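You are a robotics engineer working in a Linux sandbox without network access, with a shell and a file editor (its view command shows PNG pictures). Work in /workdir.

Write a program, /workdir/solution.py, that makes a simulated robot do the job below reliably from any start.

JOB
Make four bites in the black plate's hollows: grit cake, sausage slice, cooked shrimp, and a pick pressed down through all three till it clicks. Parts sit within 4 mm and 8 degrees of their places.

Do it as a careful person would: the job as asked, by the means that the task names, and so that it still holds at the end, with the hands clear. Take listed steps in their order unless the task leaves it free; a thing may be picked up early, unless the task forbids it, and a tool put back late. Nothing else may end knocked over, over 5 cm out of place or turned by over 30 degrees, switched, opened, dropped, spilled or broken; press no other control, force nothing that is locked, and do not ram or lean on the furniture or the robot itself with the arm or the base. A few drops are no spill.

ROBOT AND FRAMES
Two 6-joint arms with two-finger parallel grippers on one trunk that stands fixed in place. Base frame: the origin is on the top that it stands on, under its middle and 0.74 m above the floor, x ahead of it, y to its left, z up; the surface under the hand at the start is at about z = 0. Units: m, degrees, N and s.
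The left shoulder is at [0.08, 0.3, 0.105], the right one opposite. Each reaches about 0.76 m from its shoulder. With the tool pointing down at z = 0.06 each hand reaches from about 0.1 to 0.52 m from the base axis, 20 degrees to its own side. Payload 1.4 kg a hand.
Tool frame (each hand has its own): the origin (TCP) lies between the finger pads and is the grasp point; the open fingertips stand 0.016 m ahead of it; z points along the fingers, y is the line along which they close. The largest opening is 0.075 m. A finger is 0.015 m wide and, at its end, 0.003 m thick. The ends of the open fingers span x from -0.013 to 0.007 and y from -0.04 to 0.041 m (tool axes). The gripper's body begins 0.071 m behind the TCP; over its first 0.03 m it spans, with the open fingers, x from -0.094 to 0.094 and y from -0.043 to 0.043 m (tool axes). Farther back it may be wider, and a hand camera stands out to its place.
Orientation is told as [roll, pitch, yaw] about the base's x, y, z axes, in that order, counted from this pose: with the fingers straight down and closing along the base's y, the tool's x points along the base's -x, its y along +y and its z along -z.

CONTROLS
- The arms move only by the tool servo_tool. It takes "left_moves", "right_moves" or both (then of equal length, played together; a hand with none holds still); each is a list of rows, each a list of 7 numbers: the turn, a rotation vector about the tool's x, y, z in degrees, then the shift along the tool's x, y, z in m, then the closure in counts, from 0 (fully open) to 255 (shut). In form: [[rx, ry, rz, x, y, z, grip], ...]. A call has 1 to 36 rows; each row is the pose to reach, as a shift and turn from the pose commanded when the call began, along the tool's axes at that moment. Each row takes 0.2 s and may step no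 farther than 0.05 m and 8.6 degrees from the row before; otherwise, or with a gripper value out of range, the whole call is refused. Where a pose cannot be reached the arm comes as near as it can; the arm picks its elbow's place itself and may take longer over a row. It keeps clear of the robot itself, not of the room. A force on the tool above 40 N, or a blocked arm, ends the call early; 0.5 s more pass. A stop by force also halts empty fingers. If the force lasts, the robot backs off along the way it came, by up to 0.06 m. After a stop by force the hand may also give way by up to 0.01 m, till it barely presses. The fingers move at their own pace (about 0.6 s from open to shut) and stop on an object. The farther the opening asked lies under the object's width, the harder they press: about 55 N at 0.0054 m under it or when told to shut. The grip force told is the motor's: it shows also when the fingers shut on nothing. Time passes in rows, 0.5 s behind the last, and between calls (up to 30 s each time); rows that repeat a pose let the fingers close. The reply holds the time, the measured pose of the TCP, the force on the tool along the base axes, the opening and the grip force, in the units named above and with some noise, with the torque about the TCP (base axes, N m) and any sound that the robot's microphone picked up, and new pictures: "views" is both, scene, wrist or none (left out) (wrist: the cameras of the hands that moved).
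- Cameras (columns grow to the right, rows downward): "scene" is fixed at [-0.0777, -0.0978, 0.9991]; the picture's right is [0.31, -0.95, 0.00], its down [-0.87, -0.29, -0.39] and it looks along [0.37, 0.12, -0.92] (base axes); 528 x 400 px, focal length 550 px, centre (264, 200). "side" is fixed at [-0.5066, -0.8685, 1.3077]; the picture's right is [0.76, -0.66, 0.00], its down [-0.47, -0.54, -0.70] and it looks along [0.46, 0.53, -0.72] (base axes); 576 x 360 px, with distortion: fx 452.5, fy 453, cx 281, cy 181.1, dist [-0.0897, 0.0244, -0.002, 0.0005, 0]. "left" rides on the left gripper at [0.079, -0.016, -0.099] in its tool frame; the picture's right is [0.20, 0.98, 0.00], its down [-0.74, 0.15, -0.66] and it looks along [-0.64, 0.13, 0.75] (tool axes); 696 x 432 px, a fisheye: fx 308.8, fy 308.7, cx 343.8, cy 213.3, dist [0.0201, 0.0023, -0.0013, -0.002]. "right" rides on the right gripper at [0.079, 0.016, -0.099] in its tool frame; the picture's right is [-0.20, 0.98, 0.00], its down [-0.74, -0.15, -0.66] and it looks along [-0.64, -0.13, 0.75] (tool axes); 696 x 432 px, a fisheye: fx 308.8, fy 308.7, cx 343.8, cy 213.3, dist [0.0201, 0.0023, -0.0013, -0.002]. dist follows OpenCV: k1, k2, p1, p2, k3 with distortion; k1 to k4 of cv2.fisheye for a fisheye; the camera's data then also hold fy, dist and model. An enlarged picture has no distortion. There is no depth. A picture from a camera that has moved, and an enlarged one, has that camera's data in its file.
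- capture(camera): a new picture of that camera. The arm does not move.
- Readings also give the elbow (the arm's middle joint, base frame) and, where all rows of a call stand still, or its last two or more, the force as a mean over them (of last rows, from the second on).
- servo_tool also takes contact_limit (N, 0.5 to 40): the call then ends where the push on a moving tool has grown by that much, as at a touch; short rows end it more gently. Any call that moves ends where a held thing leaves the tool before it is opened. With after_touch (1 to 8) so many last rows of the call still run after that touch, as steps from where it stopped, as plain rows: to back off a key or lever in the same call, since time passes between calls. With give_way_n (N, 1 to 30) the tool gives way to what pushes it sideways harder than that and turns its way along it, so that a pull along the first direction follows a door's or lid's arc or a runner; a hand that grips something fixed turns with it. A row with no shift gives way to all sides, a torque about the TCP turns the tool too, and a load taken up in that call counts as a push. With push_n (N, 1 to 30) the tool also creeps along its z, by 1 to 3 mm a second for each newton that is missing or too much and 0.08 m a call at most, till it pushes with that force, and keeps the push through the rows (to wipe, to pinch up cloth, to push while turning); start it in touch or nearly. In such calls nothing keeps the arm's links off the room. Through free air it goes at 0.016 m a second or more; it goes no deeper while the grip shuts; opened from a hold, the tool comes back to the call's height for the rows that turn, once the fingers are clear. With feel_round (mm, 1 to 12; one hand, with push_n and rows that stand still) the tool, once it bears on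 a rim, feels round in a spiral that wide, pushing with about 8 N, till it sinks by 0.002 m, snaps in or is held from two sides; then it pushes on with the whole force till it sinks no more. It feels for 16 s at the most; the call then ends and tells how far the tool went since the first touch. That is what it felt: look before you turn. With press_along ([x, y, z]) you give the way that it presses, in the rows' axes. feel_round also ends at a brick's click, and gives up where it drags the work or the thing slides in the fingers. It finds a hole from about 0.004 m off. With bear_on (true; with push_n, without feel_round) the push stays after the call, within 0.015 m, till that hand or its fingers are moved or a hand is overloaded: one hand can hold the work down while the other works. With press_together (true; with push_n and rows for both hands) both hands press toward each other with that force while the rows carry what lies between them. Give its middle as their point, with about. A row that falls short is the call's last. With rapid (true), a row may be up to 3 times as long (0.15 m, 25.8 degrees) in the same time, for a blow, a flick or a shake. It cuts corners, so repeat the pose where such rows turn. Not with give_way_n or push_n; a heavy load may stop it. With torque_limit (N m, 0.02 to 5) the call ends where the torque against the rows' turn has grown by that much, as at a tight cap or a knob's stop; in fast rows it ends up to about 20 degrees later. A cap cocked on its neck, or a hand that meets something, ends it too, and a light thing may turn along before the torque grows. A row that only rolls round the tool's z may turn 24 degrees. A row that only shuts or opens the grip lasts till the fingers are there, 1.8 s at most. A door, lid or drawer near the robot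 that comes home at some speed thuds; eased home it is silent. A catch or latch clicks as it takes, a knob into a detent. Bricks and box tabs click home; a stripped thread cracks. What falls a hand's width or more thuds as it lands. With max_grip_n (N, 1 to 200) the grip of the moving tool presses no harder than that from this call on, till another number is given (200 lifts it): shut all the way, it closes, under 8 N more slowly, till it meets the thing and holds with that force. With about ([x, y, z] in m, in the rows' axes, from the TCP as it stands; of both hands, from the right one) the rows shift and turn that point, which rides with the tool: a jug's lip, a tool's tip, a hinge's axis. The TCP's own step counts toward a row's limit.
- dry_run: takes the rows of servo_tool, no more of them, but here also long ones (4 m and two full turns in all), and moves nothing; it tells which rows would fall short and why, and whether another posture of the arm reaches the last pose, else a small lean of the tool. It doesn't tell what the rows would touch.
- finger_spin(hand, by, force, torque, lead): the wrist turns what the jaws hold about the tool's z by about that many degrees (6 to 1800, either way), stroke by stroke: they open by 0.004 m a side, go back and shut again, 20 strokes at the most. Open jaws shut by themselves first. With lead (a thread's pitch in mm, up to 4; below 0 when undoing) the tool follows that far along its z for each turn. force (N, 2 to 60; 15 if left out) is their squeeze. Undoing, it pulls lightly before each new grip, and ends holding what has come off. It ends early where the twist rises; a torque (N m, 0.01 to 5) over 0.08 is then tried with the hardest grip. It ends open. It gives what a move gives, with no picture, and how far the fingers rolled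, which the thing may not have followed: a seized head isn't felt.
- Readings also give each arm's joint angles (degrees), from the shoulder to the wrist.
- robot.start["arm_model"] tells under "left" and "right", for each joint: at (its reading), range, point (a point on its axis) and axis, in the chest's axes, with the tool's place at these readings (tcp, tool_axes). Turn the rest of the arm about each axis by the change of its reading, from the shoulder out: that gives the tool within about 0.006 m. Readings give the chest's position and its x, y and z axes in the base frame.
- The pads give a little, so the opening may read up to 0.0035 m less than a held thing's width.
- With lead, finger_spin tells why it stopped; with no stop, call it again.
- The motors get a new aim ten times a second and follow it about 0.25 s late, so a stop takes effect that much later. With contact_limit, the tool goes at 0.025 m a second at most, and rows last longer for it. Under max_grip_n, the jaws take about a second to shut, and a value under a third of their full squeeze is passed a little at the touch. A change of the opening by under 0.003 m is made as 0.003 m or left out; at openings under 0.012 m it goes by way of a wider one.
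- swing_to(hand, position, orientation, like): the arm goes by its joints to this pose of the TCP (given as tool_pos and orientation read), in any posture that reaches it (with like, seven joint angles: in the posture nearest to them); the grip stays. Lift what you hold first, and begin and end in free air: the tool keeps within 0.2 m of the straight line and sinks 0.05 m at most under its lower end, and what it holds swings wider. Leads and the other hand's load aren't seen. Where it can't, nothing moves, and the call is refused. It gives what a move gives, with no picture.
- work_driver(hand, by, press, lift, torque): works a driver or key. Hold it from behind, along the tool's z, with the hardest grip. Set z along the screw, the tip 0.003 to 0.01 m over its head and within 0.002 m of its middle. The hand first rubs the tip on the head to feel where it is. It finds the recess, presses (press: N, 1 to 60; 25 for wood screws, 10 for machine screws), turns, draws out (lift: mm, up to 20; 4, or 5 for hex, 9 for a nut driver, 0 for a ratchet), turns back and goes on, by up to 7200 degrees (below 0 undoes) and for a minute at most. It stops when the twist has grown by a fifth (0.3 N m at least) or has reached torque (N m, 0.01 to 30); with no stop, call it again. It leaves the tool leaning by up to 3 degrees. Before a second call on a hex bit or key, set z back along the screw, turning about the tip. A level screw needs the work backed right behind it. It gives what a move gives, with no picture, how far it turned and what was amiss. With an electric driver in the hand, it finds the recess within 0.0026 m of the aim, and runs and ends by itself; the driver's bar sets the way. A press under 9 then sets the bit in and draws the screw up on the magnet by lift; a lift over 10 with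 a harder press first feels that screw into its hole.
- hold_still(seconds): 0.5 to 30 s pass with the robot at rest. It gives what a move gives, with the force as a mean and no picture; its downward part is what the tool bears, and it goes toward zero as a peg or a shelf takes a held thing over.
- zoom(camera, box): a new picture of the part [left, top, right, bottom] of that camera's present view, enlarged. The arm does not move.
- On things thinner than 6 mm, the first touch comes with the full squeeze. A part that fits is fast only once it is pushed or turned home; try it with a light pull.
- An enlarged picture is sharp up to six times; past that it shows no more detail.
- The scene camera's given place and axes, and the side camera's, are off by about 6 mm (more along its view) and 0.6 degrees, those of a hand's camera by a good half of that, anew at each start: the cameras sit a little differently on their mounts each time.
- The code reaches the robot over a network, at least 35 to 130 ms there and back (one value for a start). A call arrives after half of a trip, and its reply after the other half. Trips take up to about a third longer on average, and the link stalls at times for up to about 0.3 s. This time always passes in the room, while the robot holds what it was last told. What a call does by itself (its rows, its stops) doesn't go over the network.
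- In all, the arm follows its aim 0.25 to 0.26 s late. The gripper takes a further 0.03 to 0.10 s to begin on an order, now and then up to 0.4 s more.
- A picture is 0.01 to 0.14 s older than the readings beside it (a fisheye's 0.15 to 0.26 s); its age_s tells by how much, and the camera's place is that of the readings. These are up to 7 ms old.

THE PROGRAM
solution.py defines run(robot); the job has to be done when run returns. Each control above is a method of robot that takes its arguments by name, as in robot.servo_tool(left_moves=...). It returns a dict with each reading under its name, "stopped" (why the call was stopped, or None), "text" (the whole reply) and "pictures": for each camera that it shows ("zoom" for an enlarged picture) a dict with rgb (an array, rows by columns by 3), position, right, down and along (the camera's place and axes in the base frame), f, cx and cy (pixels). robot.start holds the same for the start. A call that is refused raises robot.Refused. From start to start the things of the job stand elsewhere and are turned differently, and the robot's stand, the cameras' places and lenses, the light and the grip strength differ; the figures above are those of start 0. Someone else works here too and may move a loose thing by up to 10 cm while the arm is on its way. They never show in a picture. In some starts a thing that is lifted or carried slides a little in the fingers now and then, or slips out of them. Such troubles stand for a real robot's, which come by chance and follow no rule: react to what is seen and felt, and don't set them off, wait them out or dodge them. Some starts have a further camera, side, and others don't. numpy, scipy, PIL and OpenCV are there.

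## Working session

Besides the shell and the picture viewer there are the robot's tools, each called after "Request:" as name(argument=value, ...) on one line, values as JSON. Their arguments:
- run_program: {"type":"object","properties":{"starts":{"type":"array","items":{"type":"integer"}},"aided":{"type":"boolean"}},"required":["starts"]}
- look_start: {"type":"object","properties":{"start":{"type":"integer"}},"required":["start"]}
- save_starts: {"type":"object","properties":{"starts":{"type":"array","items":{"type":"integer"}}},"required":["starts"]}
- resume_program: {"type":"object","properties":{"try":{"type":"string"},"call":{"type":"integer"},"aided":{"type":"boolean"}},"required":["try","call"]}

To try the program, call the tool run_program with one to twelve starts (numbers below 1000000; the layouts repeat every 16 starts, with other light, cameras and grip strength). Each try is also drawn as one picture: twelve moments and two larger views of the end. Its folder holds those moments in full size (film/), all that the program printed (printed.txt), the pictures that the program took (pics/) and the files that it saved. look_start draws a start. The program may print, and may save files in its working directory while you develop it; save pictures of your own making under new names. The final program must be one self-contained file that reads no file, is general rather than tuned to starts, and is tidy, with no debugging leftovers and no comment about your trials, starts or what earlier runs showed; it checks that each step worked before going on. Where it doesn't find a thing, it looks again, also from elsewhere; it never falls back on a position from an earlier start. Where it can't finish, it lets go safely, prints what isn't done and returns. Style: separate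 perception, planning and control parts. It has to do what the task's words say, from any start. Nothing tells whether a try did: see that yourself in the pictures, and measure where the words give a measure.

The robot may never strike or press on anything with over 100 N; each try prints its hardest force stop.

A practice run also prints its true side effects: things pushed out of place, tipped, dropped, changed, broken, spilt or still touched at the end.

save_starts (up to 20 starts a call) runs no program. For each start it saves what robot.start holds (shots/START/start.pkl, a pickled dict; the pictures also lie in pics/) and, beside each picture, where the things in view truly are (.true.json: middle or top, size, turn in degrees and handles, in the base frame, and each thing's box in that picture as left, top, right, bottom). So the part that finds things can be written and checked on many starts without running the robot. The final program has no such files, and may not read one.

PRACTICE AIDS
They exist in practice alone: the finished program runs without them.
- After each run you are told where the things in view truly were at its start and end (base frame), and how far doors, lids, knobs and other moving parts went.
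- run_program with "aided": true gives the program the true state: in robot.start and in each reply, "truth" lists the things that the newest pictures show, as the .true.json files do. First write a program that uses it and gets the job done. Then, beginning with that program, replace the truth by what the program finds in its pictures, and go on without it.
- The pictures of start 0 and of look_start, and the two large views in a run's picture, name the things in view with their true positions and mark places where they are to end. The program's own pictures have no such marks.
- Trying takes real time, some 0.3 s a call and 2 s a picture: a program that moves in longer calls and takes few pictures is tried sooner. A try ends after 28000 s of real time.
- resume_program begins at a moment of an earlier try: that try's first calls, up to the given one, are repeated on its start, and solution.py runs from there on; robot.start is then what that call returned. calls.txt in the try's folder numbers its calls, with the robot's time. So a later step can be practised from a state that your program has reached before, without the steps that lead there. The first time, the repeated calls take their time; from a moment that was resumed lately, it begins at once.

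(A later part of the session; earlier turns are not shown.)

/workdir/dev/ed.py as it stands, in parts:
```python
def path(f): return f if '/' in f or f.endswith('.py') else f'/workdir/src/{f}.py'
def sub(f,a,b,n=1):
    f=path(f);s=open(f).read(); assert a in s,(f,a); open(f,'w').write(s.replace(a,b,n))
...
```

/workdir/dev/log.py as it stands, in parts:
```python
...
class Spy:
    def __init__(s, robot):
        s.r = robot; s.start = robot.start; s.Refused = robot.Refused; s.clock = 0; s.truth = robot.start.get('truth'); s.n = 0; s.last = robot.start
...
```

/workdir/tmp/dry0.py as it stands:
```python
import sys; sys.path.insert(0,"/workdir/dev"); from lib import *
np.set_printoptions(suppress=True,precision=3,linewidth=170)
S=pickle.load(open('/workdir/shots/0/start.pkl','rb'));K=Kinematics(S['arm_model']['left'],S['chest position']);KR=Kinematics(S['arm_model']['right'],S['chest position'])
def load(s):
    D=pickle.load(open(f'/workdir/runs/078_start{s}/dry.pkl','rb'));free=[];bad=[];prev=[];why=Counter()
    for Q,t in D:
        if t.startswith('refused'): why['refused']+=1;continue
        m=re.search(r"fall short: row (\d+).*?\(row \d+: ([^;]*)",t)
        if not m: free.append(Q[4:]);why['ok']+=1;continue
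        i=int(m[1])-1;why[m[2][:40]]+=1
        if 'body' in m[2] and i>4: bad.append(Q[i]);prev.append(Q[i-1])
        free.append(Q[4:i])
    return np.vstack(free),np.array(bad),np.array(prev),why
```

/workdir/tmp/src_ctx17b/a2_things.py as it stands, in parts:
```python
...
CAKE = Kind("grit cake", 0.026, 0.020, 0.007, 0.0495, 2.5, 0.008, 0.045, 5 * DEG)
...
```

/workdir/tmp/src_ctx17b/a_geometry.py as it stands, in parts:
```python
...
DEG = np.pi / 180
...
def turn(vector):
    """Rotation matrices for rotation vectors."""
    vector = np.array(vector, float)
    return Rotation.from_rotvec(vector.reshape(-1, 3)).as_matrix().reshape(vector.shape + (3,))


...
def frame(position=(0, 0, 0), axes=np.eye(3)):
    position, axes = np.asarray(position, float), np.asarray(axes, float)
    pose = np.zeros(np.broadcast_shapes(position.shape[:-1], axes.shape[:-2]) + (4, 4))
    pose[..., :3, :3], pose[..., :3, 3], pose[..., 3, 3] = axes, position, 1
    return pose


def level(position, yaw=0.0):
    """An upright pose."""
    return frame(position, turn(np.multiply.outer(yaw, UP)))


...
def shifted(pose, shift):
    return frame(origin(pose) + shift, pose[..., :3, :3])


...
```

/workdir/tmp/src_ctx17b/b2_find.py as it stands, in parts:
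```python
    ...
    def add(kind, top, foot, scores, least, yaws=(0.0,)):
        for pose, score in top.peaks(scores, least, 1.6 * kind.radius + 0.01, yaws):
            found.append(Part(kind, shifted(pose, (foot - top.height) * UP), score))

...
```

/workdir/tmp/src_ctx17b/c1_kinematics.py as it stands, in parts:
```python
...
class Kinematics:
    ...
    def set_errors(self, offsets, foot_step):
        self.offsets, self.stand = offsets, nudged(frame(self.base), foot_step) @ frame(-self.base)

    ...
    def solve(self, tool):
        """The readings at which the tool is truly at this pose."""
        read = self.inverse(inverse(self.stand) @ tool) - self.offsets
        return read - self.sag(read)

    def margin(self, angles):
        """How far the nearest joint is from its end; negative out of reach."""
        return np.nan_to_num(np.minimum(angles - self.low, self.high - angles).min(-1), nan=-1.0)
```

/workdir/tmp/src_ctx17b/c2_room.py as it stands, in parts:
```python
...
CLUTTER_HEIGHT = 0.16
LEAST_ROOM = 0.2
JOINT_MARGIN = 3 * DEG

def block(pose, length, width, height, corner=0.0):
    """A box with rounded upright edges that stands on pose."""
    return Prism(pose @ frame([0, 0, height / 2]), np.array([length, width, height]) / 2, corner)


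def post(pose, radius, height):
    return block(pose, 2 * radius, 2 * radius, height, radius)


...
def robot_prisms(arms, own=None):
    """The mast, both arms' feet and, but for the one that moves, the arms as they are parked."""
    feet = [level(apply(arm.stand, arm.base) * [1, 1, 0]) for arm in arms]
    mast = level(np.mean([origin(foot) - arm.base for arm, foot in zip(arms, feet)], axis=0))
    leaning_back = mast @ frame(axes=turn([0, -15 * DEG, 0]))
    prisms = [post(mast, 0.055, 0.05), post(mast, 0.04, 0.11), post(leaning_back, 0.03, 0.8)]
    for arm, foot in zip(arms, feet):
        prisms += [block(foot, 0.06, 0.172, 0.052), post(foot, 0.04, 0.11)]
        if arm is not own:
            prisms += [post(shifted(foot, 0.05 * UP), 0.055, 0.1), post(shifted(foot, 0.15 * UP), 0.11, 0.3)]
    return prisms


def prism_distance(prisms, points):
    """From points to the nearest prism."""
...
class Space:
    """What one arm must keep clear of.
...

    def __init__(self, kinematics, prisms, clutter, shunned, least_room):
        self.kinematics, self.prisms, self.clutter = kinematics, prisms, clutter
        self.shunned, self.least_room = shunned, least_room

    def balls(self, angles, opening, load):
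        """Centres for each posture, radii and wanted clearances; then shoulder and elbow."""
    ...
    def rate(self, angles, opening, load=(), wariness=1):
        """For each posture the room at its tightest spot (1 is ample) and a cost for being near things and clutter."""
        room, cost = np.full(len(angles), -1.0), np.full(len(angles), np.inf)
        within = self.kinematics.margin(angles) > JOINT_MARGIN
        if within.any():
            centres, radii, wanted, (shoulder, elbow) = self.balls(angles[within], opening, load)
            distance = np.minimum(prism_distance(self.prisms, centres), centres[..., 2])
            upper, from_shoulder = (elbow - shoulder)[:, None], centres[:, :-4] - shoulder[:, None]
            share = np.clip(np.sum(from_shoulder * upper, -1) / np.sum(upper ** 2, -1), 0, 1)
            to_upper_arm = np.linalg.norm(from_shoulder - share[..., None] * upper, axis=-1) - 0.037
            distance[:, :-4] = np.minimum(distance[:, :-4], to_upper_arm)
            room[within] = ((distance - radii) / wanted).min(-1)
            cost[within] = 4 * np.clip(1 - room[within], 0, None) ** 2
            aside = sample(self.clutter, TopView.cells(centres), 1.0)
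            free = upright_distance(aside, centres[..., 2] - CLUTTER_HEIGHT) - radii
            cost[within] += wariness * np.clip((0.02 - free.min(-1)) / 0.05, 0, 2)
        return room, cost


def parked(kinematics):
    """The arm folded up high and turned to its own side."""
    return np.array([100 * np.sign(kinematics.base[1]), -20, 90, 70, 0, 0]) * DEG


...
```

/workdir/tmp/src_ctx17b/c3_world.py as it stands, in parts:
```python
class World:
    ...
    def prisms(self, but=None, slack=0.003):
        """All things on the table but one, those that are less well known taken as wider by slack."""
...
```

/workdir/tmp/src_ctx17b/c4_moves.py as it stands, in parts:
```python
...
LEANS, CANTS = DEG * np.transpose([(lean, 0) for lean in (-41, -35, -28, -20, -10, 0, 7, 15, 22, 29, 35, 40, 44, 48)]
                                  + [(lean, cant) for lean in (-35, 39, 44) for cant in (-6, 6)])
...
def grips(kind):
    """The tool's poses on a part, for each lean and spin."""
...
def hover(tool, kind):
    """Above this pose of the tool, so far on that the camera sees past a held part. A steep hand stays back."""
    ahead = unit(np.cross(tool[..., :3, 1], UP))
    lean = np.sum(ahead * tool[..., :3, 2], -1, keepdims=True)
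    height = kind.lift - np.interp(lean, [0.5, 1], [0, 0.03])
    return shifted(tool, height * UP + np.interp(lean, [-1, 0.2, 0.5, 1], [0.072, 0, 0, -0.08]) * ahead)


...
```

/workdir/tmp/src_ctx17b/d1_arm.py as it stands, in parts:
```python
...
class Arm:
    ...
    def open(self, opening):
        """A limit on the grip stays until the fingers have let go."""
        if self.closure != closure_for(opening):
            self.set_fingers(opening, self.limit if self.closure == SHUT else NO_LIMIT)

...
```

```bash
cd /workdir && cat > tmp/dry4.py <<'EOF'
exec(open('/workdir/tmp/dry0.py').read())
for k in (K,KR): k.set_errors(np.zeros(6),np.zeros(6));k.true=lambda q:q;k.sag=lambda q:0*q
p=np.array([.0374,.1844,.0401,0,.0187,.0366,.11,.0373,.0888,.02,0.2374,.0377])
def dists(K,Q,opening=0.064):
    sp=Space(K,[],None,[],0.2)
    C,r,_,(sh,el)=sp.balls(Q,opening,())
    d=[]
    for base in (np.array([.06,.3,0]),np.array([.06,-.3,0])):
        foot=level(base)
        d+=[prism_distance([block(shifted(foot,[p[3],0,0]),p[0],p[1],p[2])],C)-p[4],prism_distance([post(foot,p[5],p[6])],C)]
    d+=[prism_distance([post(np.eye(4),p[7],p[8])],C),prism_distance([post(frame(axes=turn([0,-p[10],0])),p[9],0.8)],C)]
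    up,fs=(el-sh)[:,None],C-sh[:,None];s=np.clip((fs*up).sum(-1)/(up**2).sum(-1),0,1)
    u=np.linalg.norm(fs-s[...,None]*up,axis=-1)-p[11];u[:,-4:]=1;d.append(u)
    return (np.array(d)-r).min(2), (C[...,2]-r)[:,4:].min(1)
G=grips(CAKE)
for xy in [(0.014,0.16),(-0.003,0.154),(0.024,0.156),(0.08,0.116),(0.06,0.16)]:
  for nm,k in (('L',K),('R',KR)):
    T=level([*xy,0])@G
    q=k.solve(T).reshape(-1,6);qh=k.solve(hover(T,CAKE)).reshape(-1,6)
    ok=(k.margin(q)>5*DEG)&(k.margin(qh)>3*DEG)
    if not ok.any(): print(xy,nm,'none');continue
    d,fl=dists(k,q[ok]);dh,_=dists(k,qh[ok]);m=np.minimum(d.min(0),dh.min(0))
    idx=np.flatnonzero(ok);o=np.argsort(-m)
    print(xy,nm,ok.sum(),'>0',(m>0).sum(),'>5',(m>.005).sum(),'>10',(m>.01).sum(),'>20',(m>.02).sum())
    seen=set()
    for i in o:
        l=idx[i]//72
        if l in seen or m[i]<0.003: continue
        seen.add(l);print('    lean %.0f cant %.0f spin %d  grip %.0f (%d) hover %.0f (%d) q'%(LEANS[l]/DEG,CANTS[l]/DEG,idx[i]%72*5,d[:,i].min()*1e3,d[:,i].argmin(),dh[:,i].min()*1e3,dh[:,i].argmin()),(q[ok][i]/DEG).round(0))
        if len(seen)>5: break
EOF
python tmp/dry4.py
```

```text
(0.014, 0.16) L 708 >0 137 >5 79 >10 44 >20 1
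    lean -35 cant 6 spin 210  grip 22 (4) hover 28 (5) q [-131.   19.  110.   84.   16.  -13.]
    lean -35 cant 0 spin 210  grip 19 (4) hover 24 (5) q [-128.   20.  109.   85.   12.  -18.]
    lean -28 cant 0 spin 210  grip 19 (4) hover 22 (5) q [-127.   13.  113.   81.   11.  -21.]
    lean -10 cant 0 spin 205  grip 19 (0) hover 26 (5) q [-123.   -6.  123.   72.    5.  -31.]
    lean -20 cant 0 spin 205  grip 19 (0) hover 31 (5) q [-127.    4.  118.   76.    9.  -27.]
    lean 0 cant 0 spin 205  grip 18 (0) hover 21 (5) q [-118.  -16.  128.   68.    0.  -37.]
(0.014, 0.16) R 516 >0 92 >5 45 >10 29 >20 8
    lean 22 cant 0 spin 60  grip 26 (5) hover 25 (5) q [ 98.  35.  67.  60. -13. -36.]
    lean 15 cant 0 spin 60  grip 24 (0) hover 30 (5) q [ 96.  41.  57.  70.  -9. -35.]
    lean 7 cant 0 spin 210  grip 18 (0) hover 23 (5) q [ 98.  45.  50.  87.   6. 112.]
    lean 29 cant 0 spin 60  grip 13 (5) hover 20 (5) q [100.  30.  77.  50. -18. -36.]
    lean 44 cant 0 spin 115  grip 6 (0) hover 17 (4) q [ 91.  19. 100.  19.  16.  18.]
    lean 44 cant 6 spin 115  grip 6 (0) hover 20 (4) q [89. 21. 98. 22. 22. 16.]
(-0.003, 0.154) L 717 >0 340 >5 229 >10 138 >20 58
    lean -35 cant 6 spin 200  grip 34 (0) hover 47 (6) q [-137.   19.  109.   83.   17.  -16.]
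    lean -20 cant 0 spin 200  grip 34 (4) hover 40 (5) q [-131.    6.  115.   76.    9.  -27.]
    lean -10 cant 0 spin 200  grip 33 (4) hover 39 (5) q [-128.   -4.  121.   71.    5.  -32.]
    lean -28 cant 0 spin 200  grip 33 (4) hover 40 (5) q [-133.   14.  111.   81.   12.  -24.]
    lean -35 cant 0 spin 200  grip 32 (4) hover 42 (5) q [-135.   21.  107.   85.   14.  -21.]
    lean 0 cant 0 spin 195  grip 30 (0) hover 33 (5) q [-124.  -14.  127.   68.    0.  -41.]
(-0.003, 0.154) R 524 >0 199 >5 127 >10 53 >20 6
    lean 15 cant 0 spin 195  grip 22 (0) hover 31 (5) q [97. 46. 48. 88. 15. 98.]
    lean 7 cant 0 spin 45  grip 22 (0) hover 34 (1) q [ 96.  47.  46.  82.  -5. -51.]
    lean 22 cant 0 spin 65  grip 18 (5) hover 18 (5) q [100.  34.  69.  58. -12. -33.]
    lean 39 cant -6 spin 140  grip 13 (0) hover 19 (4) q [92. 23. 92. 34. 24. 43.]
    lean 44 cant 0 spin 125  grip 12 (0) hover 12 (4) q [91. 20. 99. 22. 23. 25.]
    lean 44 cant -6 spin 145  grip 12 (0) hover 12 (4) q [89. 23. 94. 31. 32. 48.]
(0.024, 0.156) L 725 >0 126 >5 52 >10 18 >20 0
    lean 0 cant 0 spin 280  grip 18 (4) hover 22 (5) q [-99. -14. 127.  68.   0.  19.]
    lean 7 cant 0 spin 280  grip 15 (6) hover 28 (0) q [-101.  -22.  131.   65.    3.   21.]
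    lean -35 cant 6 spin 210  grip 13 (4) hover 19 (5) q [-129.   18.  111.   83.   17.  -15.]
    lean -35 cant 0 spin 205  grip 12 (0) hover 25 (5) q [-129.   18.  111.   83.   15.  -22.]
    lean -10 cant 0 spin 205  grip 12 (0) hover 15 (5) q [-120.   -7.  124.   72.    6.  -34.]
    lean -28 cant 0 spin 205  grip 12 (0) hover 24 (5) q [-127.   11.  115.   80.   13.  -25.]
(0.024, 0.156) R 529 >0 105 >5 55 >10 21 >20 1
    lean 22 cant 0 spin 55  grip 21 (0) hover 27 (5) q [ 97.  35.  68.  61. -14. -40.]
    lean 15 cant 0 spin 60  grip 19 (0) hover 24 (5) q [ 95.  40.  59.  69.  -9. -34.]
    lean 29 cant 0 spin 55  grip 17 (5) hover 24 (5) q [ 99.  30.  77.  51. -20. -40.]
    lean 7 cant 0 spin 60  grip 15 (0) hover 30 (0) q [ 93.  48.  45.  81.  -4. -33.]
    lean 0 cant 0 spin 210  grip 12 (5) hover 11 (5) q [100.  41.  59.  81.   0. 110.]
    lean 44 cant 0 spin 115  grip 10 (0) hover 14 (4) q [ 90.  19. 101.  19.  17.  19.]
(0.08, 0.116) L 771 >0 465 >5 386 >10 323 >20 177
    lean -35 cant -6 spin 325  grip 42 (0) hover 75 (4) q [-61.  23. 103.  84. -19.  19.]
    lean -35 cant 0 spin 330  grip 41 (0) hover 79 (4) q [-61.  23. 103.  85. -17.  26.]
    lean -28 cant 0 spin 330  grip 41 (0) hover 75 (0) q [-63.  17. 107.  80. -15.  30.]
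    lean -20 cant 0 spin 330  grip 39 (4) hover 68 (4) q [-65.   9. 112.  76. -11.  34.]
    lean -35 cant 6 spin 345  grip 37 (0) hover 69 (0) q [-57.  21. 107.  83. -19.  39.]
    lean -10 cant 0 spin 335  grip 37 (0) hover 56 (0) q [-68.  -1. 118.  70.  -7.  43.]
(0.08, 0.116) R 613 >0 421 >5 403 >10 355 >20 250
    lean -41 cant 0 spin 325  grip 43 (0) hover 76 (4) q [  67.   27.   98.   44.   40. -105.]
    lean -35 cant -6 spin 325  grip 42 (0) hover 75 (4) q [  68.   30.   90.   57.   35. -106.]
    lean -35 cant 0 spin 325  grip 42 (4) hover 74 (4) q [  69.   26.   96.   49.   34. -106.]
    lean -35 cant 6 spin 330  grip 41 (0) hover 78 (4) q [  68.   26.   97.   46.   34. -100.]
    lean -28 cant 0 spin 330  grip 41 (0) hover 75 (0) q [  71.   28.   89.   58.   27. -102.]
    lean 44 cant 6 spin 140  grip 40 (4) hover 60 (4) q [75. 24. 89. 49. 42. 56.]
(0.06, 0.16) L 724 >0 31 >5 13 >10 1 >20 0
    lean -10 cant 0 spin 290  grip 12 (4) hover 18 (4) q [-83.  -5. 122.  73.  -2.  13.]
    lean -28 cant 0 spin 295  grip 10 (0) hover 13 (4) q [-78.  14. 111.  82.  -6.  12.]
    lean -20 cant 0 spin 295  grip 10 (0) hover 14 (4) q [-80.   6. 116.  78.  -5.  14.]
    lean 0 cant 0 spin 290  grip 9 (6) hover 25 (6) q [-85. -16. 128.  68.   0.  15.]
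    lean 7 cant 0 spin 295  grip 5 (0) hover 18 (0) q [-87. -25. 132.  66.   3.  22.]
    lean -35 cant -6 spin 305  grip 4 (0) hover 39 (4) q [-70.  19. 110.  84. -13.   9.]
(0.06, 0.16) R 526 >0 80 >5 47 >10 26 >20 0
    lean 39 cant 6 spin 100  grip 17 (0) hover 20 (4) q [85. 21. 95. 27. 14.  8.]
    lean 44 cant 6 spin 100  grip 16 (4) hover 23 (4) q [ 85.  19. 101.  18.  15.   7.]
    lean 44 cant 0 spin 105  grip 15 (0) hover 24 (4) q [ 86.  18. 102.  17.  13.  14.]
    lean 44 cant -6 spin 105  grip 15 (0) hover 19 (4) q [ 89.  17. 104.  15.   7.  16.]
    lean 29 cant 0 spin 100  grip 14 (0) hover 24 (0) q [89. 27. 83. 42.  5. 10.]
    lean 40 cant 0 spin 105  grip 14 (0) hover 31 (4) q [87. 20. 97. 24. 12. 14.]
```

```bash
cd /workdir && cat dev/ed.py && cat dev/build.sh && grep -E "MOVE|PLACED|SETBACK|NOWAY" runs/076_start91/trace.txt | cut -c1-200 | tail -n +40; grep -n "robot_prisms\|Space(" src/*.py
```

```text
def path(f): return f if '/' in f or f.endswith('.py') else f'/workdir/src/{f}.py'
def sub(f,a,b,n=1):
    f=path(f);s=open(f).read(); assert a in s,(f,a); open(f,'w').write(s.replace(a,b,n))
def between(f,a,b,new):
    f=path(f);s=open(f).read();i=s.index(a);j=s.index(b,i) if b else len(s);open(f,'w').write(s[:i]+new+s[j:])
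#!/bin/bash
# usage: build.sh [tail files]
cd /workdir; cat src/a_geometry.py src/a2_things.py src/b1_view.py src/b0_shapes.py src/b[2-9]*.py src/c*.py src/d*.py "$@" > ${OUT:-solution.py}
418 409 MOVE grit cake left [0.026 0.155 -0.001] -> 1 cost 5.9 lean -15
425 409 NOWAY the left arm has no free way
425 409 MOVE grit cake left [0.026 0.155 -0.001] -> 1 cost 6.0 lean 28
429 416 NOWAY the left arm would meet the robot's body
429 416 MOVE grit cake right [0.025 0.156 -0.001] -> 1 cost 6.0 lean -44
440 439 SETBACK the right arm stopped: out of reach
443 440 SETBACK the right arm stopped: out of reach
446 442 SETBACK the right arm stopped: out of reach
src/c2_room.py:34:def robot_prisms(arms, own=None):
src/c3_world.py:118:        return prism_distance(robot_prisms(self.arms), np.linspace(origin(part.pose), eye, 50)).min() > 0.04
src/c3_world.py:125:        prisms = self.prisms(but, slack) + robot_prisms(self.arms, kinematics)
src/c3_world.py:126:        return Space(kinematics, prisms, self.clutter, self.shunned[kinematics], self.least_room)
src/c3_world.py:138:        distance = prism_distance(self.prisms() + robot_prisms(self.arms), tops[0].points)
```

```bash
cd /workdir && tail -25 runs/076_start91/trace.txt | cut -c1-200; sed -n 428,450p runs/076_start91/calls.txt | cut -c1-260; cat dev/log.py
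```

```text
418 409 NOWAY the left arm has no free way
418 409 MOVE grit cake left [0.026 0.155 -0.001] -> 1 cost 5.9 lean -15
419 409   BARRED left 27 of 36 [-100 -28 123 86 11 64] 0.064
420 409   BARRED left 35 of 36 [-101 -31 125 87 14 78] 0.064
421 409   BARRED left 35 of 36 [-101 -31 125 87 14 78] 0.064
422 409   BARRED left 35 of 36 [-101 -31 125 87 14 78] 0.064
423 409   BARRED left 35 of 36 [-101 -31 125 87 14 78] 0.064
424 409   BARRED left 35 of 36 [-101 -31 125 87 14 78] 0.064
425 409   BARRED left 35 of 36 [-101 -31 125 87 14 78] 0.064
425 409 NOWAY the left arm has no free way
425 409 MOVE grit cake left [0.026 0.155 -0.001] -> 1 cost 6.0 lean 28
428 416   measure grit [0.025 0.156 -0.002] d [-1.0 1.1 -1.7 -0.0] sup 0.91 cand 0.89 vs true [-0.2 -0.5 -2.3] tilt 0
428 416 LEFT LOOSE grit cake 1 [-236.9 -288.3 -1.0] 
429 416   BARRED left 0 of 3 [-67 5 122 81 -18 35] 0.064
429 416 NOWAY the left arm would meet the robot's body
429 416 MOVE grit cake right [0.025 0.156 -0.001] -> 1 cost 6.0 lean -44
437 435   measure grit [0.023 0.157 -0.000] d [-2.1 0.8 0.6 -0.0] sup 0.79 cand 0.89 vs true [-0.7 -2.5 -0.4] tilt 0
437 435 LEFT LOOSE grit cake 1 [-237.7 -290.4 -0.4] 
439 438   settle [0.9 1.0 -1.6 -0.1 0.0 0.1] calls 1
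440 439 SETBACK the right arm stopped: out of reach
441 440   take aim [-0.2 -0.4 -0.5 -0.1 0.0 -0.0]
443 440 SETBACK the right arm stopped: out of reach
444 441   take aim [0.1 -0.0 0.0 -0.0 0.0 0.0]
446 442 SETBACK the right arm stopped: out of reach
447 443   take aim [0.3 -0.1 -0.2 -0.0 0.0 0.0]
428 416.0 s zoom
429 416.3 s dry_run
430 417.0 s dry_run
431 423.8 s servo_tool
432 425.2 s servo_tool
433 426.3 s swing_to
434 426.4 s dry_run
435 430.9 s servo_tool
436 435.3 s servo_tool
437 435.4 s zoom
438 435.5 s dry_run
439 437.9 s servo_tool
440 438.7 s servo_tool
441 439.5 s swing_to
442 439.6 s dry_run
443 440.3 s servo_tool
444 441.1 s swing_to
445 441.2 s dry_run
446 442.0 s servo_tool
447 442.7 s swing_to
448 442.8 s dry_run
449 444.4 s servo_tool
450 444.8 s dry_run


# ---- dev
import pickle, time, os, traceback
np.set_printoptions(suppress=True, linewidth=200, precision=3)
LOG = []
class Spy:
    def __init__(s, robot):
        s.r = robot; s.start = robot.start; s.Refused = robot.Refused; s.clock = 0; s.truth = robot.start.get('truth'); s.n = 0; s.last = robot.start
    def __getattr__(s, name):
        f = getattr(s.r, name)
        def call(**k):
            r = f(**k); s.n += 1; s.clock = r.get('clock', s.clock); s.last = r
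            if r.get('truth'): s.truth = r['truth']
            x = [x for x in r['text'].split('\n') if not x.startswith(('left_', 'right_', 'chest', 'clock', 'head', 'taken')) and 'joints allow' not in x and 'times;' not in x and 'stops so far' not in x and not x.startswith('stopped in')]
            if (x and x != ['heard: snap'] or r['stopped']) and name != 'dry_run': print('  !!', s.n, s.clock, name, str(x)[:150], str(r['stopped'])[:60])
            return r
        return call
def save(): pickle.dump(LOG, open('log.pkl', 'wb'))
```

```bash
cd /workdir && tail -12 runs/076_start91/printed.txt | cut -c1-300; grep -h "out of reach" runs/0[67]*/printed.txt | cut -c1-220 | head -20
```

```text
Setback: the left arm stopped: out of reach.
  !! 440 438.7 servo_tool ["right hand out of reach, approached as far as the arm can: row 1 (row 1: the arm would meet the robot's body; short by 0.004 m and 1.0 degrees)"] None
Setback: the right arm stopped: out of reach.
  !! 443 440.3 servo_tool ["right hand out of reach, approached as far as the arm can: row 1 (row 1: the arm would meet the robot's body; short by 0.013 m and 1.0 degrees)"] None
Setback: the right arm stopped: out of reach.
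  !! 446 442.0 servo_tool ["right hand out of reach, approached as far as the arm can: row 1 (row 1: the arm would meet the robot's body; short by 0.009 m and 0.0 degrees)"] None
Setback: the right arm stopped: out of reach.
Bite 1: not done, it lacks: sausage slice, shrimp, pick.
Bite 2: not done, it lacks: grit cake, sausage slice, shrimp, pick.
Bite 3: not done, it lacks: sausage slice, shrimp, pick.
Bite 4: not done, it lacks: sausage slice, shrimp, pick.
calls 452 clock 453.8 real 500 cpu 68
Setback: a sausage slice lies out of reach.
Setback: a sausage slice lies out of reach.
Setback: a sausage slice lies out of reach.
Setback: a sausage slice lies out of reach.
Setback: a sausage slice lies out of reach.
Setback: a sausage slice lies out of reach.
Setback: a sausage slice lies out of reach.
  !! 286 418.1 servo_tool ["left hand out of reach, approached as far as the arm can: row 3 (row 3: the arm would meet the robot's body; short by 0.005 m and 1.0 degrees)"] None
Setback: the left arm stopped: out of reach.
  !! 337 505.7 servo_tool ["right hand out of reach, approached as far as the arm can: row 19 (row 19: the arm would meet the robot's body; short by 0.003 m and 0.0 degrees)"] None
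Setback: the right arm stopped: out of reach.
  !! 454 648.1 servo_tool ["left hand out of reach, approached as far as the arm can: row 4 (row 4: the arm would meet the robot's body; short by 0.009 m and 0.0 degrees)"] None
Setback: the left arm stopped: out of reach.
  !! 339 358.6 servo_tool ["left hand out of reach, approached as far as the arm can: row 4 (row 4: the arm would meet the robot's body; short by 0.009 m and 0.0 degrees)"] None
Setback: the left arm stopped: out of reach.
  !! 529 706.5 servo_tool ["left hand out of reach, approached as far as the arm can: row 4 (row 4: the arm would meet the robot's body; short by 0.009 m and 0.0 degrees)"] None
Setback: the left arm stopped: out of reach.
  !! 214 327.4 servo_tool ["left hand out of reach, approached as far as the arm can: row 4 (row 4: the arm would meet the robot's body; short by 0.006 m and 0.0 degrees)"] None
Setback: the left arm stopped: out of reach.
  !! 403 588.2 servo_tool ["left hand out of reach, approached as far as the arm can: row 4 (row 4: the arm would meet the robot's body; short by 0.009 m and 0.0 degrees)"] None
```

```bash
cd /workdir && cat > tmp/e18.py <<'EOF'
import sys; sys.path.insert(0,'/workdir/dev')
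from ed import *
sub('c2_room','''LEAST_ROOM = 0.2
''','''AMPLE_ROOM = 0.025  # between the arm and the robot's body
LEAST_ROOM = 0.2  # as a share of the wanted clearance
''')
sub('c2_room','''    """The mast, both arms' feet and, but for the one that moves, the arms as they are parked."""''',
'''    """The mast, the arms' feet with the margin that the robot keeps, and the parked arms but the one that moves."""''')
sub('c2_room','block(foot, 0.06, 0.172, 0.052)','block(foot, 0.075, 0.222, 0.059, 0.019)')
sub('c2_room','''    def __init__(self, kinematics, prisms, clutter, shunned, least_room):
        self.kinematics, self.prisms, self.clutter = kinematics, prisms, clutter
''','''    def __init__(self, kinematics, things, body, clutter, shunned, least_room):
        self.kinematics, self.things, self.body, self.clutter = kinematics, things, body, clutter
''')
sub('c2_room','''            distance = np.minimum(prism_distance(self.prisms, centres), centres[..., 2])
''','''            to_things = np.minimum(prism_distance(self.things, centres), centres[..., 2])
            to_body = prism_distance(self.body, centres)
''')
sub('c2_room','''            distance[:, :-4] = np.minimum(distance[:, :-4], to_upper_arm)
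            room[within] = ((distance - radii) / wanted).min(-1)
''','''            to_body[:, :-4] = np.minimum(to_body[:, :-4], to_upper_arm)
            room[within] = np.minimum((to_things - radii) / wanted, (to_body - radii) / AMPLE_ROOM).min(-1)
''')
sub('c3_world','''        prisms = self.prisms(but, slack) + robot_prisms(self.arms, kinematics)
        return Space(kinematics, prisms, self.clutter, self.shunned[kinematics], self.least_room)
''','''        things, body = self.prisms(but, slack), robot_prisms(self.arms, kinematics)
        return Space(kinematics, things, body, self.clutter, self.shunned[kinematics], self.least_room)
''')
EOF
python tmp/e18.py && dev/build.sh dev/log.py dev/trace.py && cat dev/lib.py && cat > tmp/dry5.py <<'EOF'
exec(open('/workdir/tmp/dry0.py').read())
for k in (K,KR): k.set_errors(np.zeros(6),np.zeros(6));k.true=lambda q:q
sp=Space(K,[block(level([5,5,0]),.1,.1,.1)],robot_prisms([KR,K],K),np.ones((1000,640),np.float32),[],0.2)
A=[load(s) for s in (91,80,66)];F,B,Pv=(np.vstack([a[i] for a in A]) for i in range(3))
fine=np.abs(B-Pv).max(1)<3*DEG;B=B[fine]
rb=sp.rate(B,0.064)[0];print('barred room',np.percentile(rb,[1,10,50,75,90,97,99,100]))
EOF
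python tmp/dry5.py
```

```text
import sys,os; sys.path.insert(0,'/workdir/dev')
import u,pickle,json,glob,time
from u import wr,tile,shot,truth
for f in ['a_geometry','a2_things','b1_view','b0_shapes']+sorted(os.path.basename(f)[:-3] for p in('b[2-9]*','c*','d*') for f in glob.glob(f'/workdir/src/{p}.py')):
    exec(compile(open(f'/workdir/src/{f}.py').read(),f,'exec'))
def kind_of(t): return {'grit cake':CAKE,'sausage slice':SAUSAGE,'cooked shrimp':SHRIMP,'bamboo pick':PICK}.get(t['name'])
def plate_of(T):
    pl=[t for t in T if 'plate' in t['name']][0];return level([*pl['centre'][:2],0],(pl['yaw']%180-180)*DEG)
barred room [-0.919 -0.546 -0.176 -0.006  0.14   0.27   0.339  0.418]
```

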